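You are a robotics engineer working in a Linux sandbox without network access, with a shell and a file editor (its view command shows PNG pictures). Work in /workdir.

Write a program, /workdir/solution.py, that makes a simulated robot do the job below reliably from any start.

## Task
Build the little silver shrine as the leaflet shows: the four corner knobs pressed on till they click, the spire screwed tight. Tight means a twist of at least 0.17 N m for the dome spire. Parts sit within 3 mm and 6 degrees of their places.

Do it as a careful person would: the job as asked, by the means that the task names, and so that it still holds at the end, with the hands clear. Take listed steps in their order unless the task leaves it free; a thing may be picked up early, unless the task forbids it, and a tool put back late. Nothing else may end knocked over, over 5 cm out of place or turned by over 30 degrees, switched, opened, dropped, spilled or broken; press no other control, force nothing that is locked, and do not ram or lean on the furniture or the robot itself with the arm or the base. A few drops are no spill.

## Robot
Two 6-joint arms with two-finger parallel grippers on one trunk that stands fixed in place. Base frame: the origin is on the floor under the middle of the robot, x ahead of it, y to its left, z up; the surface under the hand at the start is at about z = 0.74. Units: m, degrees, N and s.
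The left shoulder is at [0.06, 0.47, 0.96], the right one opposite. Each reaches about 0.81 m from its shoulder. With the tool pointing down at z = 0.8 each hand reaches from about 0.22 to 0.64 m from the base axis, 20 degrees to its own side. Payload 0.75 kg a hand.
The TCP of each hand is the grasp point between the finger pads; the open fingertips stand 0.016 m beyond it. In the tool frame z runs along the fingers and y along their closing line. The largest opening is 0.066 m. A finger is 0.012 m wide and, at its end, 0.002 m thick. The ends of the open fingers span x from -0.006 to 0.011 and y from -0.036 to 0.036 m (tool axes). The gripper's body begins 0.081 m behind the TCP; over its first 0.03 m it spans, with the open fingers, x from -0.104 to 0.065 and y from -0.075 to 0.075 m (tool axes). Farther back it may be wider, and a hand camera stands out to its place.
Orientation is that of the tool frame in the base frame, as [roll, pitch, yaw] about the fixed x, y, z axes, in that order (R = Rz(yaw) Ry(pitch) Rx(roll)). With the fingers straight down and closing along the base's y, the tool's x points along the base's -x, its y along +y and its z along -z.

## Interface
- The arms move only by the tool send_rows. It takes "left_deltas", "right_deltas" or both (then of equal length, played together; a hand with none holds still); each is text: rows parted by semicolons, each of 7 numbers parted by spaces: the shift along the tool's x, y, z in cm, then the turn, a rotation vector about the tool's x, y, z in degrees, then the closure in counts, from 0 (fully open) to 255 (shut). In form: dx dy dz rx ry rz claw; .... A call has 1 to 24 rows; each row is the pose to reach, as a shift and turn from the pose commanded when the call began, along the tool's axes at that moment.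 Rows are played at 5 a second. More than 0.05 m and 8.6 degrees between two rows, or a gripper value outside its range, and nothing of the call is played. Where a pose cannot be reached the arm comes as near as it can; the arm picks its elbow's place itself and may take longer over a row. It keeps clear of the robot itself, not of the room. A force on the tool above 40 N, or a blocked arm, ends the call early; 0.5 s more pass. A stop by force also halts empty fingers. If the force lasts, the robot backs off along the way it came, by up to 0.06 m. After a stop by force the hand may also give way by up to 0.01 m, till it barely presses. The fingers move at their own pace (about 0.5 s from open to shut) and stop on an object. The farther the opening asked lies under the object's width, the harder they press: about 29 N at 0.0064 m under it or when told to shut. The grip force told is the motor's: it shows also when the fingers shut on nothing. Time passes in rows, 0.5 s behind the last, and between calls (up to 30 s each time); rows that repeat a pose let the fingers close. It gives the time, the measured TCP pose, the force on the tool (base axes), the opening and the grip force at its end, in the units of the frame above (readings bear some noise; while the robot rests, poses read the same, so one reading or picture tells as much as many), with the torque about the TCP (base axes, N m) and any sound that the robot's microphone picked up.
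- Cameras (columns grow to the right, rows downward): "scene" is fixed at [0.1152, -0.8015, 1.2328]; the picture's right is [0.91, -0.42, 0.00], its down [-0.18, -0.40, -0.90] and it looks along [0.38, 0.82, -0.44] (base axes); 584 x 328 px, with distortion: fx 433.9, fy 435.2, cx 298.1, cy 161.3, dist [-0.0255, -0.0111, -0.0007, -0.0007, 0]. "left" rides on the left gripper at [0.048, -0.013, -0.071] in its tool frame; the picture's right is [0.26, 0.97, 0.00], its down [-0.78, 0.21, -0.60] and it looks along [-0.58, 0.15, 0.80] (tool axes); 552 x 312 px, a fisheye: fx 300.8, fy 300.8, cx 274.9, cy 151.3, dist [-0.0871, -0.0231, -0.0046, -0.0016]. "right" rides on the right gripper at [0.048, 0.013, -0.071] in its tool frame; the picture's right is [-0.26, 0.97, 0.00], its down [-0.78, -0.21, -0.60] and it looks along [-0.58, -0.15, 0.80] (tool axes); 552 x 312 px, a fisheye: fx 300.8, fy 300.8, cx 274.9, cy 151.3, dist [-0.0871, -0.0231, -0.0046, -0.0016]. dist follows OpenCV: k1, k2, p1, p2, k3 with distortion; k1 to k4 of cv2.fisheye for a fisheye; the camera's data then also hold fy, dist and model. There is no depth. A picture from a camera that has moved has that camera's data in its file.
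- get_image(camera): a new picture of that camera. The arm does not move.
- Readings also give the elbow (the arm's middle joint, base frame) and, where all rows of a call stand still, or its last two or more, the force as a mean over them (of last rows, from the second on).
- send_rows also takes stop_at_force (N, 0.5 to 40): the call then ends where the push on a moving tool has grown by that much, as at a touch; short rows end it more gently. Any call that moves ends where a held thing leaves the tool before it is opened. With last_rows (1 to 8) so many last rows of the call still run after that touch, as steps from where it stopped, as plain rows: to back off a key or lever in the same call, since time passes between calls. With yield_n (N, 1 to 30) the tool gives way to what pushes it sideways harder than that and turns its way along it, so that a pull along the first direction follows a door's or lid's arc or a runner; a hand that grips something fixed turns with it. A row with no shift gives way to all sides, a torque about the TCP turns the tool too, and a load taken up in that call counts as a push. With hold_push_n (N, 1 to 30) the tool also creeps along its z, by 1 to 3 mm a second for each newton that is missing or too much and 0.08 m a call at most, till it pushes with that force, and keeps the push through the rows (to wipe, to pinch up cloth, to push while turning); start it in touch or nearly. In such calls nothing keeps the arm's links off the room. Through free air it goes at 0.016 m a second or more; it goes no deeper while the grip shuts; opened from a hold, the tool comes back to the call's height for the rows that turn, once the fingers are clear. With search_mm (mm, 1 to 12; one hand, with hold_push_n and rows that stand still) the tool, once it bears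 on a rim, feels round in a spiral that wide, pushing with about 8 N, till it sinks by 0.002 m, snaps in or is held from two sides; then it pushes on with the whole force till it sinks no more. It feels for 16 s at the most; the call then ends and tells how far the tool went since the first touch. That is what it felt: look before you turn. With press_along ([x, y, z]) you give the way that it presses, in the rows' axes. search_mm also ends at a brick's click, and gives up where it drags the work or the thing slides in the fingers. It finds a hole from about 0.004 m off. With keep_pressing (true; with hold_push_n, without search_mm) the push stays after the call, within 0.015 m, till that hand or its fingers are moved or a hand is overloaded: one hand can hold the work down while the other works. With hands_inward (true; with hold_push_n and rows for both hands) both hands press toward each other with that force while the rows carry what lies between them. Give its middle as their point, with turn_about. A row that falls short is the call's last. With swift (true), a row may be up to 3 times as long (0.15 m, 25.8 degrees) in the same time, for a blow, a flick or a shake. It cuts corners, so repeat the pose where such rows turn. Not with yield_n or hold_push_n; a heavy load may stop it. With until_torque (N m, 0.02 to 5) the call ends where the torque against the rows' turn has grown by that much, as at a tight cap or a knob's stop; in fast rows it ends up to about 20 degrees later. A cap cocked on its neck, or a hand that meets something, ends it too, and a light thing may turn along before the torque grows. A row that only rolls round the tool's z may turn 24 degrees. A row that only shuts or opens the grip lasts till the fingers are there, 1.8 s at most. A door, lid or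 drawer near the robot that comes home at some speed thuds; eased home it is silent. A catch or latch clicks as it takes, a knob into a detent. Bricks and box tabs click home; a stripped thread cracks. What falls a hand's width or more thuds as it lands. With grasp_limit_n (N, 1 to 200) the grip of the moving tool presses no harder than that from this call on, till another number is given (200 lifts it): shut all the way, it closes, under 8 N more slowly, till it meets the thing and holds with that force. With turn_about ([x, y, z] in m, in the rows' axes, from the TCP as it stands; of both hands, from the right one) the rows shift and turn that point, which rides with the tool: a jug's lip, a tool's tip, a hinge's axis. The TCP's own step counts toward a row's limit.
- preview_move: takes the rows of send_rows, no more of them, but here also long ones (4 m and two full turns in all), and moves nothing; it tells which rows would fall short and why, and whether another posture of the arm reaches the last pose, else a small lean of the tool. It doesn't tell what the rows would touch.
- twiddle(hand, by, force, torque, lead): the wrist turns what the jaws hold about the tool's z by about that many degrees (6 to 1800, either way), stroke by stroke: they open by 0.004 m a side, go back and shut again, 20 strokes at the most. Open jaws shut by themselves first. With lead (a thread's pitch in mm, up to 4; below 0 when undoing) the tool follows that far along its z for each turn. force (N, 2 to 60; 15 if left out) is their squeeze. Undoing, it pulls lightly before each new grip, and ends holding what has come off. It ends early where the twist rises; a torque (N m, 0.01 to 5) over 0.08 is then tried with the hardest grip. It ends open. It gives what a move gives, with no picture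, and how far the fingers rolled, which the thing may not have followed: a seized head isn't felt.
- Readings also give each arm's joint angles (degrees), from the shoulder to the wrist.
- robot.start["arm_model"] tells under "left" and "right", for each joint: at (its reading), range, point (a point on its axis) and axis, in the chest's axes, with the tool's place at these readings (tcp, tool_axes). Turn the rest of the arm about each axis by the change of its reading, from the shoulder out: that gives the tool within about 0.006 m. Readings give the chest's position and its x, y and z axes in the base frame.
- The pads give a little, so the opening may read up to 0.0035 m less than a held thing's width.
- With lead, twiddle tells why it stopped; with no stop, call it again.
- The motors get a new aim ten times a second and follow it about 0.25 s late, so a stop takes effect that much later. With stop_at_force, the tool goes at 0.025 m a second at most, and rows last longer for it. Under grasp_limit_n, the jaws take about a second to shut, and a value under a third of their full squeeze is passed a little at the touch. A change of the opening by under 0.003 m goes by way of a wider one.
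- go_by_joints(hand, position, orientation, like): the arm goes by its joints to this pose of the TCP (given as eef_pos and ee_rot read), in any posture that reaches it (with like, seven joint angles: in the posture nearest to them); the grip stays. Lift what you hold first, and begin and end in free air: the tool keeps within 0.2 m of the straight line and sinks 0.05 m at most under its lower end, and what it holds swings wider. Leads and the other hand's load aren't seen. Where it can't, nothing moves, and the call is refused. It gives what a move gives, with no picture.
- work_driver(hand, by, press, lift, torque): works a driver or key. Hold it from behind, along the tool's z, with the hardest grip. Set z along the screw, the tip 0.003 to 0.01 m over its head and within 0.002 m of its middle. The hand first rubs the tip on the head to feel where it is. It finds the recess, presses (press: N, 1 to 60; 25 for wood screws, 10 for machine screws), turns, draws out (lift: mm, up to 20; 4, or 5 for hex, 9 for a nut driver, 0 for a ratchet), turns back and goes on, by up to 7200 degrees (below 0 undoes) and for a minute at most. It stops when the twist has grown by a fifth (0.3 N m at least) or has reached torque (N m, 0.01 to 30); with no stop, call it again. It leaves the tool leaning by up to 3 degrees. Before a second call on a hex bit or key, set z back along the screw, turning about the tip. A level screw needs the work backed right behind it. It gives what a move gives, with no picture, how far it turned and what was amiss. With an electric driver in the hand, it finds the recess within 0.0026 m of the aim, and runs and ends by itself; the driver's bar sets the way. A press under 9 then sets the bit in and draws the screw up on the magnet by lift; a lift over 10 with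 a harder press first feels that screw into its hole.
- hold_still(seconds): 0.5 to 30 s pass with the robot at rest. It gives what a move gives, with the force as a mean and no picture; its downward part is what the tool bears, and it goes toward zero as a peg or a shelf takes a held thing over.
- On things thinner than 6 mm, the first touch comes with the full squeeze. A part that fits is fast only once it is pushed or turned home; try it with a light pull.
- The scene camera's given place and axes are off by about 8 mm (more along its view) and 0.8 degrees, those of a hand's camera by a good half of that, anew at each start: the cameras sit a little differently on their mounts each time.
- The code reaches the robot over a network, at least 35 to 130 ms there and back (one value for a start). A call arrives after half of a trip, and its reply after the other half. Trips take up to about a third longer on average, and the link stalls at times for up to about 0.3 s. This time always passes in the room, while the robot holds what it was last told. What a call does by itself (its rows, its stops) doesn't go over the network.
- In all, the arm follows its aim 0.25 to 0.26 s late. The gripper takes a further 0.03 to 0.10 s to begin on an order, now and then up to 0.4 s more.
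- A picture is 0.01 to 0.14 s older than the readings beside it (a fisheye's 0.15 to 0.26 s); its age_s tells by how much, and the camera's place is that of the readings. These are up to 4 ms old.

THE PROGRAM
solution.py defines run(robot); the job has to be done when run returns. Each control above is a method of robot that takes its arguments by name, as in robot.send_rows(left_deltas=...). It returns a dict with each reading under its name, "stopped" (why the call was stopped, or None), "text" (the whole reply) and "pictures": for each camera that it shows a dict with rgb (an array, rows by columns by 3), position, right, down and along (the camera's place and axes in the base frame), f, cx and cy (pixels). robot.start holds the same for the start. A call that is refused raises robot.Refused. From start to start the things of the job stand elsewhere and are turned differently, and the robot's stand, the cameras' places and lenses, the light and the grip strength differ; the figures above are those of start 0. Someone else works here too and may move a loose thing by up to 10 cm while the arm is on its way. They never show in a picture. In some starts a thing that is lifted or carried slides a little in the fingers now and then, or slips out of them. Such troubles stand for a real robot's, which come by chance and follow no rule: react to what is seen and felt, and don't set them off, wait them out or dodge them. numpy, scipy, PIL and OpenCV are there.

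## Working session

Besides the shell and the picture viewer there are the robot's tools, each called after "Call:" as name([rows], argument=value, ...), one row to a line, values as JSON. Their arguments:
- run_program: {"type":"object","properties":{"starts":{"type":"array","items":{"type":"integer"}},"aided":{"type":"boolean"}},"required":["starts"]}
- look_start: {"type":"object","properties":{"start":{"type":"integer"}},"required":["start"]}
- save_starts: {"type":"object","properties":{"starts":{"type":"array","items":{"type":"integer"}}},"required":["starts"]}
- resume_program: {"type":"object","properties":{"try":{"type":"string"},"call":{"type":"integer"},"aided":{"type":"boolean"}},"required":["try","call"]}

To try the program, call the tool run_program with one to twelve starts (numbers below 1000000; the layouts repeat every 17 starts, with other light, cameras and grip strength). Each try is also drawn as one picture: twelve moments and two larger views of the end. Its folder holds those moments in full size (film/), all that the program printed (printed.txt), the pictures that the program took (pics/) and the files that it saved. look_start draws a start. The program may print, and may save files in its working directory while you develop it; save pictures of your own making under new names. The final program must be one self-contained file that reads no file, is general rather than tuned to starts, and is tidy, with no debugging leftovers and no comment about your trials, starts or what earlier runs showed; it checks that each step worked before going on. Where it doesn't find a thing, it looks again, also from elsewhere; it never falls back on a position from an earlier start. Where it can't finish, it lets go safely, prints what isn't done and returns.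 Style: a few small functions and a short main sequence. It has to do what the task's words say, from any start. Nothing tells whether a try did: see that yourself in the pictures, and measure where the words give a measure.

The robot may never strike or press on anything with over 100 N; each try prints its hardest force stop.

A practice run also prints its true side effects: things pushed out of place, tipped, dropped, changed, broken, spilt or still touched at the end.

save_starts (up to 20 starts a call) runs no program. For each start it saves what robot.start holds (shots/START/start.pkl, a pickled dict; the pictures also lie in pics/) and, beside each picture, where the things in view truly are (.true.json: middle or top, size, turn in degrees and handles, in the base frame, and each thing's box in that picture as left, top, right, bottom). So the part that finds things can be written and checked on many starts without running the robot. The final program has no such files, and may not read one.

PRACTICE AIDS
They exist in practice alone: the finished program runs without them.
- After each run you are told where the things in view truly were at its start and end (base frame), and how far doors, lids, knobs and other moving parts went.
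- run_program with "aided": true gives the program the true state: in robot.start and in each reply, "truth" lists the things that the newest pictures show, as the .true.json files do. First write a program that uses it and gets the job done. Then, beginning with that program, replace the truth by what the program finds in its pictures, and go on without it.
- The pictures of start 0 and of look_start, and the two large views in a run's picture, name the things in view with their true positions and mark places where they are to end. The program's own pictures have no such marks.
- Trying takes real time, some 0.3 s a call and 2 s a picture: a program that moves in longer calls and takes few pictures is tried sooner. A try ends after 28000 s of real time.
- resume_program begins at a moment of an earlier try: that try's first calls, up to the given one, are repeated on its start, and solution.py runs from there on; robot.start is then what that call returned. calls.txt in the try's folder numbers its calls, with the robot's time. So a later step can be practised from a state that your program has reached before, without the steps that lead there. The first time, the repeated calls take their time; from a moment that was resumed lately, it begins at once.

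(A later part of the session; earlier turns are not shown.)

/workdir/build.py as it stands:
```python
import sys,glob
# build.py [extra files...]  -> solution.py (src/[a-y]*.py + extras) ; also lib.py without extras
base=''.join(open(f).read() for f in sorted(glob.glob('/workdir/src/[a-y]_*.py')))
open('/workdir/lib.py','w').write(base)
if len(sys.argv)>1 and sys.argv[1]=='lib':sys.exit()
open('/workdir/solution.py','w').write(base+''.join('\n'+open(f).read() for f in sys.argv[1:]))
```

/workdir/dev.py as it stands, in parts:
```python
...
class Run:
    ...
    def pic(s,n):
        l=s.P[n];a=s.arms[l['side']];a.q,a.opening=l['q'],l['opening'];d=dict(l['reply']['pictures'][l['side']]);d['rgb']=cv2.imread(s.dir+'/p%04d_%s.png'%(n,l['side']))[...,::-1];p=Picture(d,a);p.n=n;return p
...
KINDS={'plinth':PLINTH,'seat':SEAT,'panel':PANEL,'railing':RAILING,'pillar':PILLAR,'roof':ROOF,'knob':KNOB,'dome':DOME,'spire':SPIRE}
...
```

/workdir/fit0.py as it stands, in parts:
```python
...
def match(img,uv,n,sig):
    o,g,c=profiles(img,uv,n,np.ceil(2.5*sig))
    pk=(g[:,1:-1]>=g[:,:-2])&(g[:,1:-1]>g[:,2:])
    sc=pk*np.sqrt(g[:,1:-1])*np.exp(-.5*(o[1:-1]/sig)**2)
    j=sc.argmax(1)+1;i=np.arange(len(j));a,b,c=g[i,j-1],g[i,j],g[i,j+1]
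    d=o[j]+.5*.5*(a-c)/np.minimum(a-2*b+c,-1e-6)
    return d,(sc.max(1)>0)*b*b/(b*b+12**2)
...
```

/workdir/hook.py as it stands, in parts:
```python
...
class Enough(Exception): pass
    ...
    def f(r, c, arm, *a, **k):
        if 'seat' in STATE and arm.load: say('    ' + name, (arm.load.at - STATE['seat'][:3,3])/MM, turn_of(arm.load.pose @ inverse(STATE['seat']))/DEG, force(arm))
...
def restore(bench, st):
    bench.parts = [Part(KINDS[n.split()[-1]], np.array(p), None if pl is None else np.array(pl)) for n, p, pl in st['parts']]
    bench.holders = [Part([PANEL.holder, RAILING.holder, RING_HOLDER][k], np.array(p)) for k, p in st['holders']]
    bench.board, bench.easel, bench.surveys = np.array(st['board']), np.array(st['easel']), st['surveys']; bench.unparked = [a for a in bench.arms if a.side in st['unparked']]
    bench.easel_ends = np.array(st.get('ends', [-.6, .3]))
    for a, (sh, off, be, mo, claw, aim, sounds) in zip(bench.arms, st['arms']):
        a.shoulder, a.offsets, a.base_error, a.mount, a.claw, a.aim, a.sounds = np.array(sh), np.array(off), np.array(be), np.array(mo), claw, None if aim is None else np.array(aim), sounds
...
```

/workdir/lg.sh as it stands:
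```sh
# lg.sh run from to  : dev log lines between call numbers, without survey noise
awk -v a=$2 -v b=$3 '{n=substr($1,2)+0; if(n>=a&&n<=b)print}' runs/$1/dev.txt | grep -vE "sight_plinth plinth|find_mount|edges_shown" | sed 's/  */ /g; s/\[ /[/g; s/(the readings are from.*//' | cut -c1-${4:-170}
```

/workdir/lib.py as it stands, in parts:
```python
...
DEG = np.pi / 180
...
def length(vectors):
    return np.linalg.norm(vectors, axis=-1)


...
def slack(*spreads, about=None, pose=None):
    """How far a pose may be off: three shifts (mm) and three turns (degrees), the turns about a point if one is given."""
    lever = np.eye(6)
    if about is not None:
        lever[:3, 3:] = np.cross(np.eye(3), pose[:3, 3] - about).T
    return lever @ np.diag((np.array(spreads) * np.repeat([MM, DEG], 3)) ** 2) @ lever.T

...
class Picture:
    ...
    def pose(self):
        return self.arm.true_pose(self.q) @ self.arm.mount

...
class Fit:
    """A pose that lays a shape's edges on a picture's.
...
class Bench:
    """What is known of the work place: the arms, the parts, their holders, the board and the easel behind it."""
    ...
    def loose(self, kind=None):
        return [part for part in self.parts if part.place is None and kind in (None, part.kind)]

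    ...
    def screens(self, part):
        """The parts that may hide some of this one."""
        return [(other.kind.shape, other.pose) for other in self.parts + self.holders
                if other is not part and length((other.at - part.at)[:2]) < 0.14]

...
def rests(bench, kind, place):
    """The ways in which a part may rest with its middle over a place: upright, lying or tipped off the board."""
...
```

```bash
cd /workdir && python3 - <<'E'
import glob,re,pickle,numpy as np
for run in sorted(glob.glob('runs/022_*')):
    L=pickle.load(open(run+'/log.pkl','rb'));F={l['n']:l['reply'].get('right_grasp_force') for l in L if 'reply' in l}
    rows=[re.match(r'\[(\d+)\]\s+EXP (\S+) (\d+) cum (\d+) roof (\S+) tz (\S+) lag (\S+) q5 (\S+) z (\S+) o (\S+) Fz (\S+) ?(.*)',l) for l in open(run+'/dev.txt')]
    rows=[m.groups() for m in rows if m]
    if not rows:continue
    print(run[9:],'F',F[int(rows[-1][0])])
    for lab in('B','C','D+'):
        R=[r for r in rows if r[1]==lab]
        if lab=='B':R=R[-14::2]
        if lab=='D+':R=R[::2]
        print('   ',lab,' '.join('p%s:%d/%s|%.0f|%.0f|%.0f%s'%(r[2],int(r[3])-1400,r[4],float(r[7])-float(R[0][7]),float(r[5])*100,float(r[10]),r[11]) for r in R)[:520])
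E
```

```text
start51 F 28.8
    B p1:35/1|0|8|7 p1:37/1|3|8|3 p1:38/2|5|15|9 p1:40/2|7|15|7 p1:42/3|10|13|6 p1:44/3|13|12|-0 p1:46/3|15|16|8
    C p9:47/2|0|12|10 p9:48/2|1|19|14 p9:49/2|2|15|13 p9:48/3|3|18|15 p1:49/3|4|19|8 p1:50/3|5|18|3 p1:50/4|6|18|2 p1:51/4|6|19|-0 p9:52/4|8|20|11 p9:52/4|9|22|13 p9:52/4|10|22|10 p9:52/4|10|24|16 p1:54/4|12|28|6 p1:54/4|13|21|0 p1:55/4|13|30|6pop p1:55/5|15|24|8pop, pop
    D+ p9:53/0|0|9|13 p9:54/0|1|12|15 p9:53/1|3|17|13 p9:54/1|6|17|10 p9:54/1|7|18|12 p9:55/1|9|20|12 p9:54/2|11|20|9 p9:55/2|13|20|15 p9:56/2|15|21|14 p9:56/3|17|24|14 p9:56/3|19|21|8 p9:56/4|21|20|12 p9:57/4|23|21|12 p9:58/4|25|19|11 p9:58/3|28|21|10 p9:58/4|29|23|9 p9:59/5|31|21|14
start53 F 30.4
    B p9:50/1|0|9|16 p9:53/1|3|10|16 p9:55/1|5|12|17 p9:57/1|7|10|20 p9:59/1|10|14|15 p9:62/1|12|12|16 p9:64/1|15|17|12
    C p1:65/2|0|11|1 p1:65/3|1|19|3 p1:66/3|2|19|3 p1:67/3|3|25|5 p9:67/3|4|25|15 p9:68/3|4|25|12 p9:69/3|6|30|19 p9:69/3|6|29|11 p1:70/3|8|24|2 p1:70/4|9|23|0pop, pop p1:70/5|10|21|6pop
    D+ p1:68/0|0|10|3 p1:69/1|2|16|1 p1:69/3|4|14|3 p1:70/4|6|18|10
start56 F 31.9
    B p1:47/2|0|8|0 p1:50/2|3|9|11 p1:52/2|5|9|8 p1:55/2|8|11|10 p1:57/3|10|12|4 p1:59/3|13|13|8 p1:61/3|16|16|7
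    C p9:62/3|0|21|12 p9:64/2|1|13|16 p9:64/2|2|15|16 p9:66/2|4|16|14 p1:65/3|4|18|8 p1:66/3|5|19|9 p1:67/3|6|16|3 p1:67/4|7|24|8 p9:68/3|8|19|14 p9:68/3|9|25|12 p9:68/3|10|16|17 p9:69/3|11|22|15 p1:69/4|12|14|3pop p1:69/5|14|12|-0
    D+ p9:51/0|0|11|15 p9:52/0|2|13|14 p9:54/0|4|11|18 p9:56/0|6|11|14 p9:58/0|8|14|12 p9:59/0|10|14|13 p9:61/0|12|17|12 p9:63/0|14|22|12 p9:64/0|16|20|13 p9:66/0|18|19|12 p9:67/0|19|19|11 p9:68/1|22|23|12 p9:69/1|24|20|10 p9:70/2|25|23|13 p9:71/2|27|28|15
start60 F 24.9
    B p9:31/0|0|7|17 p9:33/0|2|11|13 p9:36/0|5|9|14 p9:38/0|8|9|14 p9:41/0|11|10|16 p9:43/0|13|10|12 p9:44/1|15|18|12
    C p1:46/1|0|7|-0 p1:46/2|1|11|1 p1:47/2|2|14|-0 p1:48/2|3|16|8 p9:48/2|4|17|18 p9:49/2|5|21|16 p9:50/2|6|18|16 p9:51/2|7|17|12 p1:51/3|8|16|3 p1:52/3|9|19|6pop p1:52/3|10|29|9 p1:53/4|11|17|0 p9:53/4|12|25|11 p9:54/4|13|21|17 p9:54/4|14|21|16 p9:54/4|15|23|13
    D+ p1:42/0|0|13|6 p1:44/0|2|12|-0 p1:44/1|4|16|6 p1:46/1|6|17|7 p1:47/1|8|16|13 p1:49/1|10|17|12 p1:50/2|12|18|4 p1:50/3|14|19|8 p1:52/2|16|22|14 p1:53/3|18|20|6 p1:55/3|20|27|11
start63 F 33.0
    B p9:47/0|0|6|20 p9:49/0|2|6|20 p9:52/0|5|8|20 p9:54/0|8|14|19 p9:57/0|10|11|20 p9:59/0|13|11|18 p9:62/0|15|16|19
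    C p1:63/1|0|20|4 p1:64/1|1|15|2 p1:64/2|2|18|5 p1:64/2|3|14|4 p9:66/1|4|23|11 p9:67/1|5|19|20 p9:68/1|6|23|12 p9:69/1|7|23|12 p1:69/2|8|19|3 p1:69/3|9|20|2pop p1:69/3|10|21|3pop p1:70/4|11|16|3pop, pop p9:70/4|12|28|16 p9:70/5|13|22|20
    D+ p1:69/0|0|6|3 p1:69/1|2|12|4 p1:70/2|4|15|4 p1:70/4|6|12|4
start65 F 32.4
    B p9:38/0|0|15|12 p9:40/0|2|9|13 p9:42/0|5|19|12 p9:43/0|8|11|20 p9:46/0|10|18|11 p9:48/0|13|13|19 p9:50/0|15|19|20
    C p1:51/1|0|12|1 p1:51/2|1|15|1 p1:52/2|2|23|3 p1:53/2|3|23|-1 p9:54/2|4|25|14 p9:54/2|5|26|15 p9:55/2|6|28|18 p9:55/2|7|25|19 p1:55/3|8|23|7 p1:56/3|9|29|2pop p1:56/5|10|16|1pop, pop, pop
    D+ p1:54/0|0|12|6 p1:54/1|2|19|6 p1:55/2|4|14|8 p1:54/4|6|12|3 p1:55/5|8|14|9
start66 F 33.1
    B p9:35/1|0|6|21 p9:38/1|2|4|18 p9:40/1|5|9|21 p9:43/1|8|7|20 p9:45/1|10|8|19 p9:47/1|13|15|11 p9:49/1|15|17|17
    C p1:51/2|0|12|-0 p1:50/3|1|16|-0 p1:51/3|2|21|-1 p1:52/3|3|23|2 p9:53/2|3|20|17 p9:54/2|5|22|16 p9:54/2|6|23|16 p9:54/3|6|27|18 p1:55/3|8|17|4 p1:55/3|8|28|2 p1:56/4|9|26|2 p1:56/4|10|20|0pop, pop p9:57/4|12|25|17 p9:57/4|12|25|17 p9:58/4|13|23|17 p9:58/4|15|26|17
    D+ p1:55/0|0|13|6 p1:55/1|2|13|6 p1:55/2|4|12|5 p1:55/3|6|20|9 p1:56/4|8|14|9
start69 F 22.2
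    B p9:48/1|0|7|14 p9:50/1|2|8|14 p9:53/1|5|13|14 p9:55/1|8|12|13 p9:58/1|10|14|13 p9:60/1|13|11|10 p9:62/1|15|16|14
    C p1:63/2|0|14|0 p1:63/3|1|15|0 p1:64/3|2|19|1 p1:65/3|3|22|0 p9:66/2|4|15|11 p9:65/3|5|22|10
    D+ p1:50/0|0|7|7 p1:52/0|2|8|9 p1:54/0|4|12|9 p1:54/1|6|14|2 p1:56/1|8|12|6 p1:58/1|10|13|6 p1:60/1|12|15|5 p1:60/2|14|18|6 p1:62/2|16|18|7 p1:64/2|18|16|5 p1:65/3|20|21|4 p1:66/3|21|22|7 p1:67/3|24|22|8 p1:69/3|25|22|6 p1:70/3|27|28|8 p1:70/4|30|15|7pop, pop
start72 F 33.1
    B p9:34/1|0|8|21 p9:36/1|2|9|21 p9:38/1|5|10|19 p9:41/1|7|12|14 p9:43/1|10|15|11 p9:46/1|12|14|19 p9:48/1|15|19|19
    C p1:50/1|0|14|2 p1:50/2|1|19|3 p1:51/2|2|17|8 p1:52/2|3|18|4 p9:52/2|4|22|14 p9:53/2|5|24|20 p9:54/2|6|20|11 p9:54/2|7|23|14 p1:55/3|8|24|4 p1:55/3|9|29|0 p1:56/3|10|24|4 p1:57/3|10|28|5 p9:58/3|11|26|18 p9:59/3|12|33|14 p9:58/4|13|32|14
    D+ p1:42/0|0|14|1 p1:44/0|2|21|8 p1:46/0|4|17|10 p1:47/1|6|14|2 p1:49/1|8|16|11 p1:51/1|10|17|9 p1:51/2|12|17|9 p1:53/2|14|23|4 p1:54/2|16|19|3 p1:55/3|18|23|11pop p1:57/3|19|21|5pop
```

```bash
cd /workdir && bash lg.sh 023_start86 0 2000 170 | grep -E "^\[[0-9]+\] (==|!!|STOCK)" | cut -c1-150; echo; bash lg.sh 023_start82 600 2000 170 | grep -E "==|!!|STOCK|loose" | cut -c1-170; echo; bash lg.sh 023_start73 500 2000 170 | grep -E "==|!!|STOCK|loose|knob \[0.5" | cut -c1-170
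```

```text
[71] STOCK t=111 cpu 47 16 board [262. -516. 577. 120.] easel [0.02 659.71] [-434. 3.5]
[71] == lotus seat right onto plinth from [322. 72. 752.] to [404. -229. 776.] cost 2.2 skew 0 lean 16/16 t=111 cpu 1
[109] == arched panel right onto plinth from [523. -338. 752.] to [392. -272. 777.] cost 1.6 skew 0 lean 0/0 t=197 cpu 0
[153] == side railing right onto plinth from [546. -83. 752.] to [355. -220. 774.] cost 11.5 skew 0 lean 24/24 t=252 cpu 1
[190] == side railing right onto plinth from [540. -434. 752.] to [450. -246. 775.] cost 4.4 skew 0 lean 0/0 t=303 cpu 0
[229] == pillar right onto plinth from [331. -398. 752.] to [456. -210. 776.] cost 0.9 skew 0 lean 0/0 t=353 cpu 2
[270] == pillar right onto plinth from [403. -398. 752.] to [437. -281. 775.] cost 0.4 skew 0 lean 0/0 t=409 cpu 1
[313] == pillar right onto plinth from [332. -338. 752.] to [367. -185. 776.] cost 0.3 skew 0 lean 0/0 t=469 cpu 0
[349] == pillar right onto plinth from [402. -338. 752.] to [347. -257. 775.] cost 0.0 skew 0 lean 0/0 t=519 cpu 0
[396] == roof left down from [526. 43. 752.] to [307. -41. 752.] cost 4.3 skew 0 lean 24/24 t=581 cpu 11
[400] !! in see_loose Trouble('the roof is not where it was')
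[465] STOCK t=700 cpu 38 16 board [262. -514.5 577. 118.5] easel [0.03 660.68] [-434. 3.5]
[465] == roof left down from [505. 63. 752.] to [307. 1. 752.] cost 3.9 skew 0 lean 16/16 t=700 cpu 14
[494] == roof right onto plinth from [306. 1. 752.] to [402. -233. 877.] cost 0.1 skew 0 lean 0/0 t=776 cpu 1
[501] == roof right onto plinth from [307. -3. 752.] to [404. -235. 877.] cost 0.2 skew 0 lean 0/0 t=793 cpu 1
[552] == corner knob right onto roof from [548. -302. 752.] to [458. -210. 881.] cost 6.3 skew 0 lean 0/0 t=862 cpu 4
[590] == corner knob right onto roof from [442. -426. 752.] to [437. -281. 881.] cost 5.8 skew 0 lean 0/0 t=916 cpu 2
[626] == corner knob right onto roof from [276. -170. 752.] to [366. -185. 880.] cost 7.5 skew 0 lean 8/8 t=968 cpu 1
[667] == corner knob right onto roof from [595. -157. 740.] to [347. -258. 882.] cost 10.8 skew 0 lean 16/16 t=1023 cpu 1
[702] == dome right onto roof from [400. -20. 752.] to [405. -233. 896.] cost 4.6 skew 0 lean 8/8 t=1075 cpu 4
[750] == spire left down from [336. 144. 754.] to [320. -47. 766.] cost 1511.4 skew 0 lean 54/44 t=1140 cpu 17
[778] == spire right down from [321. -46. 766.] to [320. -487. 766.] cost 1132.1 skew 0 lean 76/27 t=1199 cpu 15
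[806] == spire right down from [316. -484. 766.] to [310. 3. 752.] cost 22.8 skew 0 lean 48/50 t=1264 cpu 19
[809] == spire right down from [315. -483. 766.] to [310. 3. 752.] cost 22.8 skew 0 lean 48/51 t=1286 cpu 17
[840] == spire right onto roof from [308. 1. 752.] to [403. -233. 939.] cost 2.1 skew 0 lean 0/0 t=1350 cpu 1
[880] == screw t=1402
[1269] !! in screw_tight Trouble('the spire would not get tight')
[1333] STOCK t=2028 cpu 4 16 board [263.5 -516. 578.5 121.5] easel [0.03 662.55] [-435.5 3.5]
[1333] == screw t=2028
[1472] == regrip corner knob
[1492] == regrip corner knob
[1517] == regrip corner knob
[1541] == regrip corner knob

[601] loose [0.328, -0.507, 0.759] TRUE [0.33, -0.506, 0.759] y-14.0 t104
[601] == corner knob right down from [328. -494. 762.] to [370. -16. 752.] cost 36.1 skew 0 lean 54/50 t=980 cpu 20
[604] loose [0.328, -0.507, 0.759] TRUE [0.33, -0.506, 0.759] y-14.0 t104
[627] == corner knob right onto roof from [370. -18. 752.] to [462. -232. 882.] cost 5.5 skew 0 lean 0/0 t=1042 cpu 2
[630] loose [0.369, -0.018, 0.765] TRUE [0.369, -0.018, 0.765] y121.0 t0
[662] == dome left down from [350. 156. 740.] to [351. -25. 752.] cost 4.7 skew 0 lean 8/8 t=1092 cpu 22
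[666] loose [0.354, 0.153, 0.761] TRUE [0.354, 0.155, 0.759] y-136.0 t0
[693] == dome right onto roof from [351. -26. 752.] to [489. -178. 896.] cost 4.3 skew 0 lean 0/0 t=1159 cpu 3
[698] loose [0.352, -0.024, 0.771] TRUE [0.351, -0.024, 0.771] y-122.0 t0
[747] == spire left down from [469. 176. 754.] to [335. -81. 766.] cost 1472.3 skew 0 lean 54/47 t=1237 cpu 12
[752] loose [0.453, 0.189, 0.752] TRUE [0.452, 0.191, 0.75] y33.0 t98
[752] == spire left down from [470. 170. 754.] to [335. -81. 766.] cost 1486.5 skew 0 lean 90/17 t=1263 cpu 12
[756] loose [0.452, 0.19, 0.751] TRUE [0.452, 0.191, 0.75] y33.0 t98
[781] == spire right down from [335. -81. 766.] to [335. -491. 766.] cost 1130.5 skew 0 lean 62/36 t=1320 cpu 16
[786] loose [0.312, -0.079, 0.764] TRUE [0.312, -0.081, 0.762] y56.0 t100
[810] == spire right down from [332. -490. 766.] to [375. -11. 752.] cost 23.5 skew 0 lean 48/50 t=1387 cpu 13
[814] loose [0.331, -0.516, 0.762] TRUE [0.332, -0.515, 0.762] y146.0 t100
[814] == spire right down from [331. -491. 766.] to [375. -11. 752.] cost 23.6 skew 0 lean 48/51 t=1409 cpu 14
[817] loose [0.33, -0.516, 0.762] TRUE [0.332, -0.515, 0.762] y146.0 t100
[842] == spire right onto roof from [374. -12. 752.] to [489. -178. 940.] cost 2.4 skew 0 lean 0/0 t=1466 cpu 1
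[845] loose [0.372, -0.011, 0.777] TRUE [0.371, -0.011, 0.777] y-32.0 t0
[908] STOCK t=1569 cpu 7 16 board [307. -519. 622. 115.5] easel [-0.16 656.3 ] [-372.5 62. ]
[908] == spire right onto roof from [373. -12. 752.] to [489. -178. 940.] cost 2.4 skew 0 lean 0/0 t=1569 cpu 2
[913] loose [0.372, -0.011, 0.777] TRUE [0.371, -0.011, 0.777] y-32.0 t0
[943] == screw t=1626

[510] == corner knob right onto roof from [326. -485. 740.] to [440. -210. 881.] cost 7.3 skew 0 lean 8/8 t=759 cpu 3
[514] loose [0.326, -0.484, 0.754] TRUE [0.325, -0.483, 0.753] y19.0 t0
[547] == corner knob right onto roof from [265. -236. 752.] to [345. -138. 882.] cost 10.2 skew 0 lean 8/8 t=819 cpu 2
[551] loose [0.265, -0.237, 0.766] TRUE [0.263, -0.235, 0.765] y2.0 t0
[589] !! in next_move Trouble('no corner knob was found within reach')
[652] STOCK t=998 cpu 14 16 board [257.5 -468. 572.5 166.5] easel [0.19 672.48] [-296. 135.5]
[652] corner knob [0.592, -0.35, 0.747] tilt 104 yaw -160 
[652] == regrip corner knob
[675] == regrip corner knob
[695] == regrip corner knob
[716] !! in next_move Trouble('no corner knob was found within reach')
[779] STOCK t=1219 cpu 13 16 board [259. -468. 574. 168.] easel [0.2 674.76] [-296. 135.5]
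[779] corner knob [0.593, -0.35, 0.747] tilt 104 yaw -160 
[779] !! in next_move Trouble('no corner knob was found within reach')
[844] STOCK t=1346 cpu 10 16 board [257.5 -468. 574. 168. ] easel [0.2 671.66] [-296. 137.]
[844] corner knob [0.595, -0.35, 0.747] tilt 104 yaw -160 
[844] !! in next_move Trouble('no corner knob was found within reach')
[909] STOCK t=1473 cpu 11 16 board [259. -468. 574. 168.] easel [0.2 673.77] [-296. 135.5]
[909] corner knob [0.587, -0.351, 0.754] tilt 0 yaw 0 
[909] == corner knob right onto roof from [587. -351. 740.] to [348. -213. 882.] cost 8.4 skew 0 lean 0/0 t=1473 cpu 1
[914] loose [0.593, -0.35, 0.747] TRUE [0.592, -0.349, 0.748] y110.0 t86
[914] == corner knob right down from [580. -354. 748.] to [312. -445. 760.] cost 1131.2 skew 0 lean 90/16 t=1493 cpu 11
[918] loose [0.593, -0.349, 0.747] TRUE [0.592, -0.349, 0.748] y110.0 t86
[947] == corner knob right down from [309. -446. 760.] to [382. -25. 752.] cost 23.8 skew 0 lean 37/49 t=1557 cpu 16
[951] loose [0.308, -0.461, 0.759] TRUE [0.306, -0.462, 0.759] y-11.0 t104
[951] == corner knob right down from [307. -448. 762.] to [352. -445. 752.] cost 37.2 skew 0 lean 54/50 t=1582 cpu 20
[954] loose [0.308, -0.46, 0.759] TRUE [0.306, -0.462, 0.759] y-11.0 t104
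[979] == corner knob right onto roof from [351. -443. 752.] to [348. -213. 882.] cost 5.6 skew 0 lean 0/0 t=1642 cpu 1
[982] loose [0.351, -0.445, 0.766] TRUE [0.349, -0.445, 0.765] y-132.0 t0
[982] == corner knob right onto roof from [351. -445. 752.] to [348. -213. 882.] cost 5.6 skew 0 lean 0/0 t=1649 cpu 1
[985] loose [0.351, -0.445, 0.766] TRUE [0.349, -0.445, 0.765] y-132.0 t0
[1016] == dome right onto roof from [316. 33. 752.] to [393. -174. 897.] cost 4.6 skew 0 lean 8/8 t=1691 cpu 2
[1019] loose [0.318, 0.033, 0.77] TRUE [0.316, 0.034, 0.771] y169.0 t0
[1059] == spire right onto roof from [280. -84. 752.] to [393. -174. 939.] cost 4.5 skew 0 lean 8/8 t=1748 cpu 2
[1062] loose [0.28, -0.084, 0.775] TRUE [0.278, -0.083, 0.777] y40.0 t0
[1093] == screw t=1793
```

```bash
cd /workdir && cat dev.py | head -70; cat c10.py | head -40
```

```text
from lib import *
import pickle,json,glob,time
np.set_printoptions(precision=2,suppress=True,linewidth=200)
def fake(side,start=0):
    class R: pass
    R.start=pickle.load(open(f'/workdir/shots/{start%17}/start.pkl','rb'));return Arm(R,side)
def overlay(pic,items,sc=3,pad=15,camera=None,full=False,text='',**kw):
    cam=pic.pose if camera is None else camera
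    T=[Trace(pic,cam,s,p,**kw) for s,p in items];A=np.vstack([t.pixels for t in T]+[np.zeros((0,2))])
    if full or not len(A):x0,y0,x1,y1=0,0,552,312
    else:x0,y0=np.maximum(A.min(0)-pad,0).astype(int);x1,y1=(A.max(0)+pad).astype(int)
    im=cv2.resize(pic.rgb[y0:y1,x0:x1,::-1].astype(np.uint8),None,fx=sc,fy=sc,interpolation=cv2.INTER_CUBIC)
    for t in T:
        for u,o in zip(t.pixels,t.outline):cv2.circle(im,tuple(((u-[x0,y0]+.5)*sc*4-2).astype(int)),3,(255,0,255) if o else (255,128,0),-1,cv2.LINE_AA,2)
    if text:cv2.putText(im,text,(3,14),0,.5,(0,255,255),1)
    return im
def sheet(ims,cols,f='/workdir/v/a.png'):
    h=max(i.shape[0] for i in ims);w=max(i.shape[1] for i in ims);rows=(len(ims)+cols-1)//cols
    M=np.zeros((rows*h,cols*w,3),np.uint8)
    for k,i in enumerate(ims): M[k//cols*h:k//cols*h+i.shape[0],k%cols*w:k%cols*w+i.shape[1]]=i
    cv2.imwrite(f,M)
def truth(start):
    th={}
    for c in ['scene','left','right']:
        for t in json.load(open(f'/workdir/shots/{start%17}/pics/000_{c}.true.json'))['things']: th[(t['name'],tuple(t['centre']))]=t
    return [th[k] for k in sorted(th)]
def oldpic(arm,p):
    arm.q=arm.backward(np.block([[p['tcp'][1],p['tcp'][0][:,None]],[0,0,0,1]]));arm.opening=p['w'];return Picture(p,arm)
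def vec(T):return np.r_[T[:3,3]/MM,turn_of(T)/DEG]
class Run:
    def __init__(s,name):
        s.dir=glob.glob(f'/workdir/runs/{name}')[0];s.L=pickle.load(open(s.dir+'/log.pkl','rb'));s.start=s.L[0]['reply'];s.arms={h:Arm(s,h) for h in('right','left')}
        s.P={l['n']:l for l in s.L if l['call']=='get_image' and 'side' in l};s.final()
    def final(s):
        for l in s.P.values():a=s.arms[l['side']];a.offsets,a.base_error,a.mount=l['offsets'],l['base'],l['mount']
    def pic(s,n):
        l=s.P[n];a=s.arms[l['side']];a.q,a.opening=l['q'],l['opening'];d=dict(l['reply']['pictures'][l['side']]);d['rgb']=cv2.imread(s.dir+'/p%04d_%s.png'%(n,l['side']))[...,::-1];p=Picture(d,a);p.n=n;return p
    def tagged(s):
        out=[];t=None
        for l in s.L:
            if l['call']=='tag':t=l;out.append((l,[]))
            elif l['call']=='get_image' and out:out[-1][1].append(l['n'])
        return out
KINDS={'plinth':PLINTH,'seat':SEAT,'panel':PANEL,'railing':RAILING,'pillar':PILLAR,'roof':ROOF,'knob':KNOB,'dome':DOME,'spire':SPIRE}
def true_bench(N,upto=None):
    class R: pass
    R.start=pickle.load(open(f'/workdir/shots/{N%17}/start.pkl','rb'));b=Bench(R)
    for t in truth(N):
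        k=KINDS[t['name'].split()[-1]];P=shift(t['centre'])@turn(t['yaw']*DEG*Z)@turn(t['tilt']*DEG*Y)@shift(-t['size'][2]/2*Z)
        if k is PLINTH:P=P@shift([0,.009,0])
        b.parts.append(Part(k,P,np.eye(4) if k is PLINTH else None))
    c=np.mean([p.at[:2] for p in b.loose(PILLAR)],0)+[.055,.17];b.board=np.array([c-[.16,.32],c+[.16,.32]]);b.easel=np.array([0,max(c[0]+.185,max(p.at[0] for p in b.parts)+.03)])
    b.holders=[Part(p.kind.holder,p.pose) for p in b.parts if p.kind.holder]
    for k in LEAFLET[:LEAFLET.index(upto)] if upto else ():
        for p,pl in zip(b.loose(k),k.places):p.place=pl;p.pose=b.plinth.pose@pl
    return b
def why(b,arm,tool,opening,points,rise,level=0):
    g,h=b.gaps(tool,opening,points,level)
    return 'tilt %.0f room %.0f %.0f %.0f gap %.1f(easel %.0f robot %.0f) h %.1f cost %.1f'%(np.arccos(-tool[2,2].clip(-1,1))/DEG,arm.room(tool)/DEG,arm.room(raised(tool,rise))/DEG,arm.room(backed(tool,.025))/DEG,g.min()/MM,g[-2*(len(FINGER_CORNERS)*2+len(HAND_CORNERS)):-(len(FINGER_CORNERS)*2+len(HAND_CORNERS))].min()/MM,g[-(len(FINGER_CORNERS)*2+len(HAND_CORNERS)):].min()/MM,h/MM,pose_cost(b,arm,tool,opening,points,rise,level))

_h=open('/workdir/hook.py').read();exec(_h[_h.index('def restore'):_h.index('_run = run')])
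def bench_at(st,N=0):
    class R: pass
    R.start=pickle.load(open(f'/workdir/shots/{N%17}/start.pkl','rb'));b=Bench(R);restore(b,st);return b
from dev import *
import sys
R=Run(sys.argv[1]);arm=R.arms['right']
for l in R.L:
    if l['call']=='send_rows' and int(sys.argv[2])<=l['n']<=int(sys.argv[3]):
        r=l['reply'];arm.note(r);T=r['truth'];g=lambda k:[(t['yaw'],t['centre']) for t in T if t['name'].split()[-1]==k][:1]
        print(l['n'],'q5 %.1f'%(arm.q[5]/DEG),(arm.tool[:3,3]/MM).round(1),r['right_contact_force'],r['right_wrist_torque'][2],'o %.1f'%(arm.opening/MM),g('spire'),[y for y,c in g('roof')],[y for y,c in g('plinth')],r.get('heard') or '')
```

```bash
cd /workdir && export OMP_NUM_THREADS=1; python3 build.py lib; cat > y1.py <<'E'
# lying parts: best of all rests in the logged hover pictures, vs the flipped one
from dev import *
import sys,re
for d in sorted(sum([glob.glob('runs/'+a) for a in sys.argv[1:]],[])):
    rows=re.findall(r'\[(\d+)\]\s+loose .*TRUE (\[.*\]) y(\S+) t(\d+)',open(d+'/dev.txt').read());rows=[r for r in rows if int(r[3])>50]
    if not rows:continue
    R=Run(d[5:]);B=Bench(R)
    for n,c,y,t in rows:
        n=int(n);st=[l for l in R.L if l.get('name')=='checkpoint' and l['n']<=n][-1];restore(B,st['state']);c=np.array(eval(c));k=KINDS[st['label'].split()[-1]]
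        part=min(B.loose(k),key=lambda p:length(p.middle-c));p=R.pic(n);out=[]
        for g in rests(B,k,part.middle):
            up=g[2,2]>.5;f=Fit(p,k.shape,g,slack(6,6,2,*((1,1,3) if up else (.3,.3,12))),20,screens=B.screens(part),shaded=True)
            out.append((f.score*min(1,f.seen/.4),np.arccos(g[2,2])/DEG,np.arctan2(f.pose[1,2],f.pose[0,2])/DEG))
        out.sort(reverse=True);b=out[0];dy=lambda a:abs((a-b[2]+180)%360-180)
        o=lambda c:max([e[0] for e in out if c(e)]+[0])
        print(d[5:],n,k.name[-4:],'true y%s t%s'%(y,t),'prior t%.0f y%.0f'%(np.arccos(part.pose[2,2])/DEG,np.arctan2(part.pose[1,2],part.pose[0,2])/DEG),'best %.2f t%.0f y%.0f'%b,'| other tilt %.2f flipped %.2f upright %.2f'%(o(lambda e:e[1]>50 and e[1]!=b[1] and abs(e[1]-b[1])>5 and dy(e[2])<30),o(lambda e:e[1]>50 and dy(e[2])>100),o(lambda e:e[1]<50)),flush=True)
E
(python3 y1.py '023_*' '020_*' > /tmp/y1a & python3 y1.py '022_*' '021_*' > /tmp/y1b; wait); cat /tmp/y1a /tmp/y1b | cut -c1-150
```

```text
020_start24 688 knob true y-93.0 t86 prior t86 y180 best 0.80 t86 y179 | other tilt 0.59 flipped 0.54 upright 0.39
020_start24 720 knob true y161.0 t104 prior t87 y47 best 0.90 t104 y45 | other tilt 0.69 flipped 0.53 upright 0.36
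020_start24 723 knob true y161.0 t104 prior t87 y47 best 0.92 t104 y45 | other tilt 0.74 flipped 0.56 upright 0.34
020_start31 572 knob true y-4.0 t104 prior t86 y-51 best 0.81 t104 y-42 | other tilt 0.68 flipped 0.40 upright 0.38
020_start31 575 knob true y-4.0 t104 prior t86 y-51 best 0.83 t104 y-42 | other tilt 0.66 flipped 0.46 upright 0.37
020_start31 606 knob true y-23.0 t104 prior t86 y-90 best 0.84 t104 y-87 | other tilt 0.78 flipped 0.47 upright 0.41
020_start31 754 pire true y33.0 t98 prior t98 y140 best 0.91 t98 y132 | other tilt 0.00 flipped 0.35 upright 0.23
020_start31 785 pire true y138.0 t99 prior t100 y-87 best 0.93 t98 y-87 | other tilt 0.00 flipped 0.35 upright 0.29
020_start31 788 pire true y138.0 t99 prior t100 y-87 best 0.92 t98 y-87 | other tilt 0.00 flipped 0.37 upright 0.31
020_start31 816 pire true y145.0 t100 prior t98 y-90 best 0.86 t98 y-91 | other tilt 0.00 flipped 0.40 upright 0.21
023_start70 656 pire true y144.0 t99 prior t98 y100 best 0.90 t98 y99 | other tilt 0.00 flipped 0.39 upright 0.27
023_start70 689 pire true y167.0 t100 prior t99 y-136 best 0.92 t98 y-136 | other tilt 0.00 flipped 0.33 upright 0.33
023_start70 692 pire true y167.0 t100 prior t99 y-136 best 0.91 t98 y-136 | other tilt 0.00 flipped 0.33 upright 0.34
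023_start73 914 knob true y110.0 t86 prior t86 y16 best 0.80 t86 y16 | other tilt 0.46 flipped 0.46 upright 0.44
023_start73 918 knob true y110.0 t86 prior t86 y16 best 0.74 t86 y16 | other tilt 0.65 flipped 0.40 upright 0.36
023_start73 951 knob true y-11.0 t104 prior t104 y-87 best 0.84 t104 y-87 | other tilt 0.68 flipped 0.51 upright 0.34
023_start73 954 knob true y-11.0 t104 prior t104 y-87 best 0.78 t104 y-87 | other tilt 0.62 flipped 0.49 upright 0.37
023_start75 631 knob true y-93.0 t86 prior t86 y180 best 0.83 t86 y180 | other tilt 0.67 flipped 0.59 upright 0.35
023_start75 660 knob true y131.0 t86 prior t86 y45 best 0.90 t86 y45 | other tilt 0.79 flipped 0.56 upright 0.50
023_start75 663 knob true y131.0 t86 prior t86 y45 best 0.90 t86 y44 | other tilt 0.70 flipped 0.53 upright 0.50
023_start82 540 knob true y-4.0 t104 prior t104 y-40 best 0.84 t104 y-42 | other tilt 0.78 flipped 0.43 upright 0.34
023_start82 571 knob true y117.0 t104 prior t104 y45 best 0.85 t104 y41 | other tilt 0.67 flipped 0.49 upright 0.44
023_start82 601 knob true y-14.0 t104 prior t104 y-90 best 0.86 t104 y-90 | other tilt 0.77 flipped 0.55 upright 0.37
023_start82 604 knob true y-14.0 t104 prior t104 y-90 best 0.88 t104 y-90 | other tilt 0.77 flipped 0.52 upright 0.36
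023_start82 752 pire true y33.0 t98 prior t98 y132 best 0.89 t98 y132 | other tilt 0.00 flipped 0.35 upright 0.29
023_start82 756 pire true y33.0 t98 prior t98 y132 best 0.89 t98 y132 | other tilt 0.00 flipped 0.30 upright 0.23
023_start82 786 pire true y56.0 t100 prior t98 y180 best 0.85 t98 y180 | other tilt 0.00 flipped 0.35 upright 0.21
023_start82 814 pire true y146.0 t100 prior t99 y-89 best 0.81 t98 y-89 | other tilt 0.00 flipped 0.38 upright 0.22
023_start82 817 pire true y146.0 t100 prior t99 y-89 best 0.88 t98 y-90 | other tilt 0.00 flipped 0.33 upright 0.28
023_start86 754 pire true y-167.0 t98 prior t98 y100 best 0.82 t98 y105 | other tilt 0.00 flipped 0.43 upright 0.33
023_start86 782 pire true y177.0 t98 prior t98 y90 best 0.90 t98 y90 | other tilt 0.00 flipped 0.31 upright 0.21
023_start86 809 pire true y-5.0 t99 prior t99 y-90 best 0.91 t98 y-90 | other tilt 0.00 flipped 0.29 upright 0.24
023_start86 812 pire true y-5.0 t99 prior t99 y-90 best 0.92 t98 y-90 | other tilt 0.00 flipped 0.33 upright 0.24
023_start89 558 knob true y-180.0 t86 prior t86 y-85 best 0.86 t86 y-86 | other tilt 0.72 flipped 0.51 upright 0.46
023_start89 561 knob true y-180.0 t86 prior t86 y-85 best 0.79 t86 y-85 | other tilt 0.75 flipped 0.49 upright 0.57
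023_start89 589 knob true y175.0 t86 prior t86 y-90 best 0.89 t86 y-90 | other tilt 0.66 flipped 0.51 upright 0.52
021_start36 667 pire true y144.0 t99 prior t98 y100 best 0.82 t98 y99 | other tilt 0.00 flipped 0.41 upright 0.23
021_start36 701 pire true y165.0 t100 prior t98 y-135 best 0.87 t98 y-138 | other tilt 0.00 flipped 0.33 upright 0.31
021_start36 797 pire true y-80.0 t98 prior t98 y20 best 0.90 t98 y12 | other tilt 0.00 flipped 0.30 upright 0.30
021_start36 829 pire true y125.0 t98 prior t98 y-135 best 0.96 t98 y-135 | other tilt 0.00 flipped 0.33 upright 0.23
021_start36 924 pire true y123.0 t98 prior t98 y-140 best 0.91 t98 y-137 | other tilt 0.00 flipped 0.37 upright 0.22
021_start39 554 knob true y110.0 t86 prior t85 y16 best 0.81 t86 y16 | other tilt 0.43 flipped 0.39 upright 0.44
021_start39 557 knob true y110.0 t86 prior t85 y16 best 0.76 t86 y16 | other tilt 0.63 flipped 0.43 upright 0.37
021_start39 589 knob true y139.0 t86 prior t86 y45 best 0.91 t86 y44 | other tilt 0.68 flipped 0.41 upright 0.45
021_start41 569 knob true y-93.0 t86 prior t86 y180 best 0.86 t86 y180 | other tilt 0.64 flipped 0.61 upright 0.35
021_start41 600 knob true y131.0 t86 prior t86 y45 best 0.90 t86 y45 | other tilt 0.68 flipped 0.54 upright 0.47
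021_start41 603 knob true y131.0 t86 prior t86 y45 best 0.91 t86 y45 | other tilt 0.71 flipped 0.53 upright 0.44
021_start48 620 knob true y-4.0 t104 prior t87 y-45 best 0.86 t104 y-42 | other tilt 0.68 flipped 0.47 upright 0.50
021_start48 624 knob true y-4.0 t104 prior t87 y-45 best 0.85 t104 y-42 | other tilt 0.68 flipped 0.42 upright 0.45
021_start48 655 knob true y-97.0 t104 prior t86 y-135 best 0.91 t104 y-135 | other tilt 0.80 flipped 0.46 upright 0.43
021_start48 805 pire true y33.0 t98 prior t98 y140 best 0.93 t98 y133 | other tilt 0.00 flipped 0.33 upright 0.16
021_start48 834 pire true y137.0 t99 prior t99 y-88 best 0.94 t98 y-88 | other tilt 0.00 flipped 0.38 upright 0.27
021_start48 837 pire true y137.0 t99 prior t99 y-88 best 0.87 t98 y-88 | other tilt 0.00 flipped 0.31 upright 0.25
021_start52 683 pire true y-167.0 t98 prior t98 y100 best 0.84 t98 y106 | other tilt 0.00 flipped 0.39 upright 0.27
021_start55 545 knob true y-180.0 t86 prior t86 y-80 best 0.85 t86 y-86 | other tilt 0.66 flipped 0.53 upright 0.46
021_start55 577 knob true y176.0 t86 prior t86 y-90 best 0.84 t86 y-89 | other tilt 0.57 flipped 0.45 upright 0.42
022_start53 661 pire true y144.0 t99 prior t98 y100 best 0.91 t98 y99 | other tilt 0.00 flipped 0.35 upright 0.20
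022_start53 693 pire true y168.0 t100 prior t98 y-136 best 0.89 t98 y-136 | other tilt 0.00 flipped 0.28 upright 0.21
022_start53 696 pire true y168.0 t100 prior t98 y-136 best 0.90 t98 y-136 | other tilt 0.00 flipped 0.30 upright 0.25
022_start56 570 knob true y110.0 t86 prior t86 y16 best 0.84 t86 y16 | other tilt 0.62 flipped 0.46 upright 0.55
022_start56 574 knob true y110.0 t86 prior t86 y16 best 0.75 t86 y16 | other tilt 0.68 flipped 0.43 upright 0.39
022_start56 601 knob true y138.0 t86 prior t86 y44 best 0.88 t86 y44 | other tilt 0.75 flipped 0.64 upright 0.47
022_start56 604 knob true y138.0 t86 prior t86 y44 best 0.89 t86 y44 | other tilt 0.75 flipped 0.60 upright 0.49
022_start58 571 knob true y-93.0 t86 prior t86 y180 best 0.73 t86 y178 | other tilt 0.56 flipped 0.48 upright 0.36
022_start58 601 knob true y-49.0 t86 prior t86 y-135 best 0.94 t86 y-135 | other tilt 0.82 flipped 0.45 upright 0.49
022_start65 592 knob true y-4.0 t104 prior t86 y-51 best 0.87 t104 y-42 | other tilt 0.80 flipped 0.47 upright 0.38
022_start65 595 knob true y-4.0 t104 prior t86 y-51 best 0.90 t104 y-42 | other tilt 0.77 flipped 0.43 upright 0.36
022_start65 621 knob true y-24.0 t104 prior t86 y-86 best 0.92 t104 y-87 | other tilt 0.75 flipped 0.48 upright 0.40
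022_start65 624 knob true y-24.0 t104 prior t86 y-86 best 0.89 t104 y-88 | other tilt 0.73 flipped 0.49 upright 0.41
022_start65 852 pire true y33.0 t98 prior t98 y140 best 0.94 t98 y133 | other tilt 0.00 flipped 0.34 upright 0.22
022_start65 885 pire true y147.0 t100 prior t98 y-88 best 0.86 t98 y-88 | other tilt 0.00 flipped 0.33 upright 0.27
022_start65 888 pire true y147.0 t100 prior t98 y-88 best 0.87 t98 y-89 | other tilt 0.00 flipped 0.34 upright 0.30
022_start69 667 pire true y-167.0 t98 prior t98 y100 best 0.87 t98 y105 | other tilt 0.00 flipped 0.41 upright 0.37
022_start72 561 knob true y-180.0 t86 prior t86 y-80 best 0.81 t86 y-85 | other tilt 0.56 flipped 0.45 upright 0.42
022_start72 591 knob true y176.0 t86 prior t86 y-90 best 0.86 t86 y-90 | other tilt 0.75 flipped 0.46 upright 0.47
```

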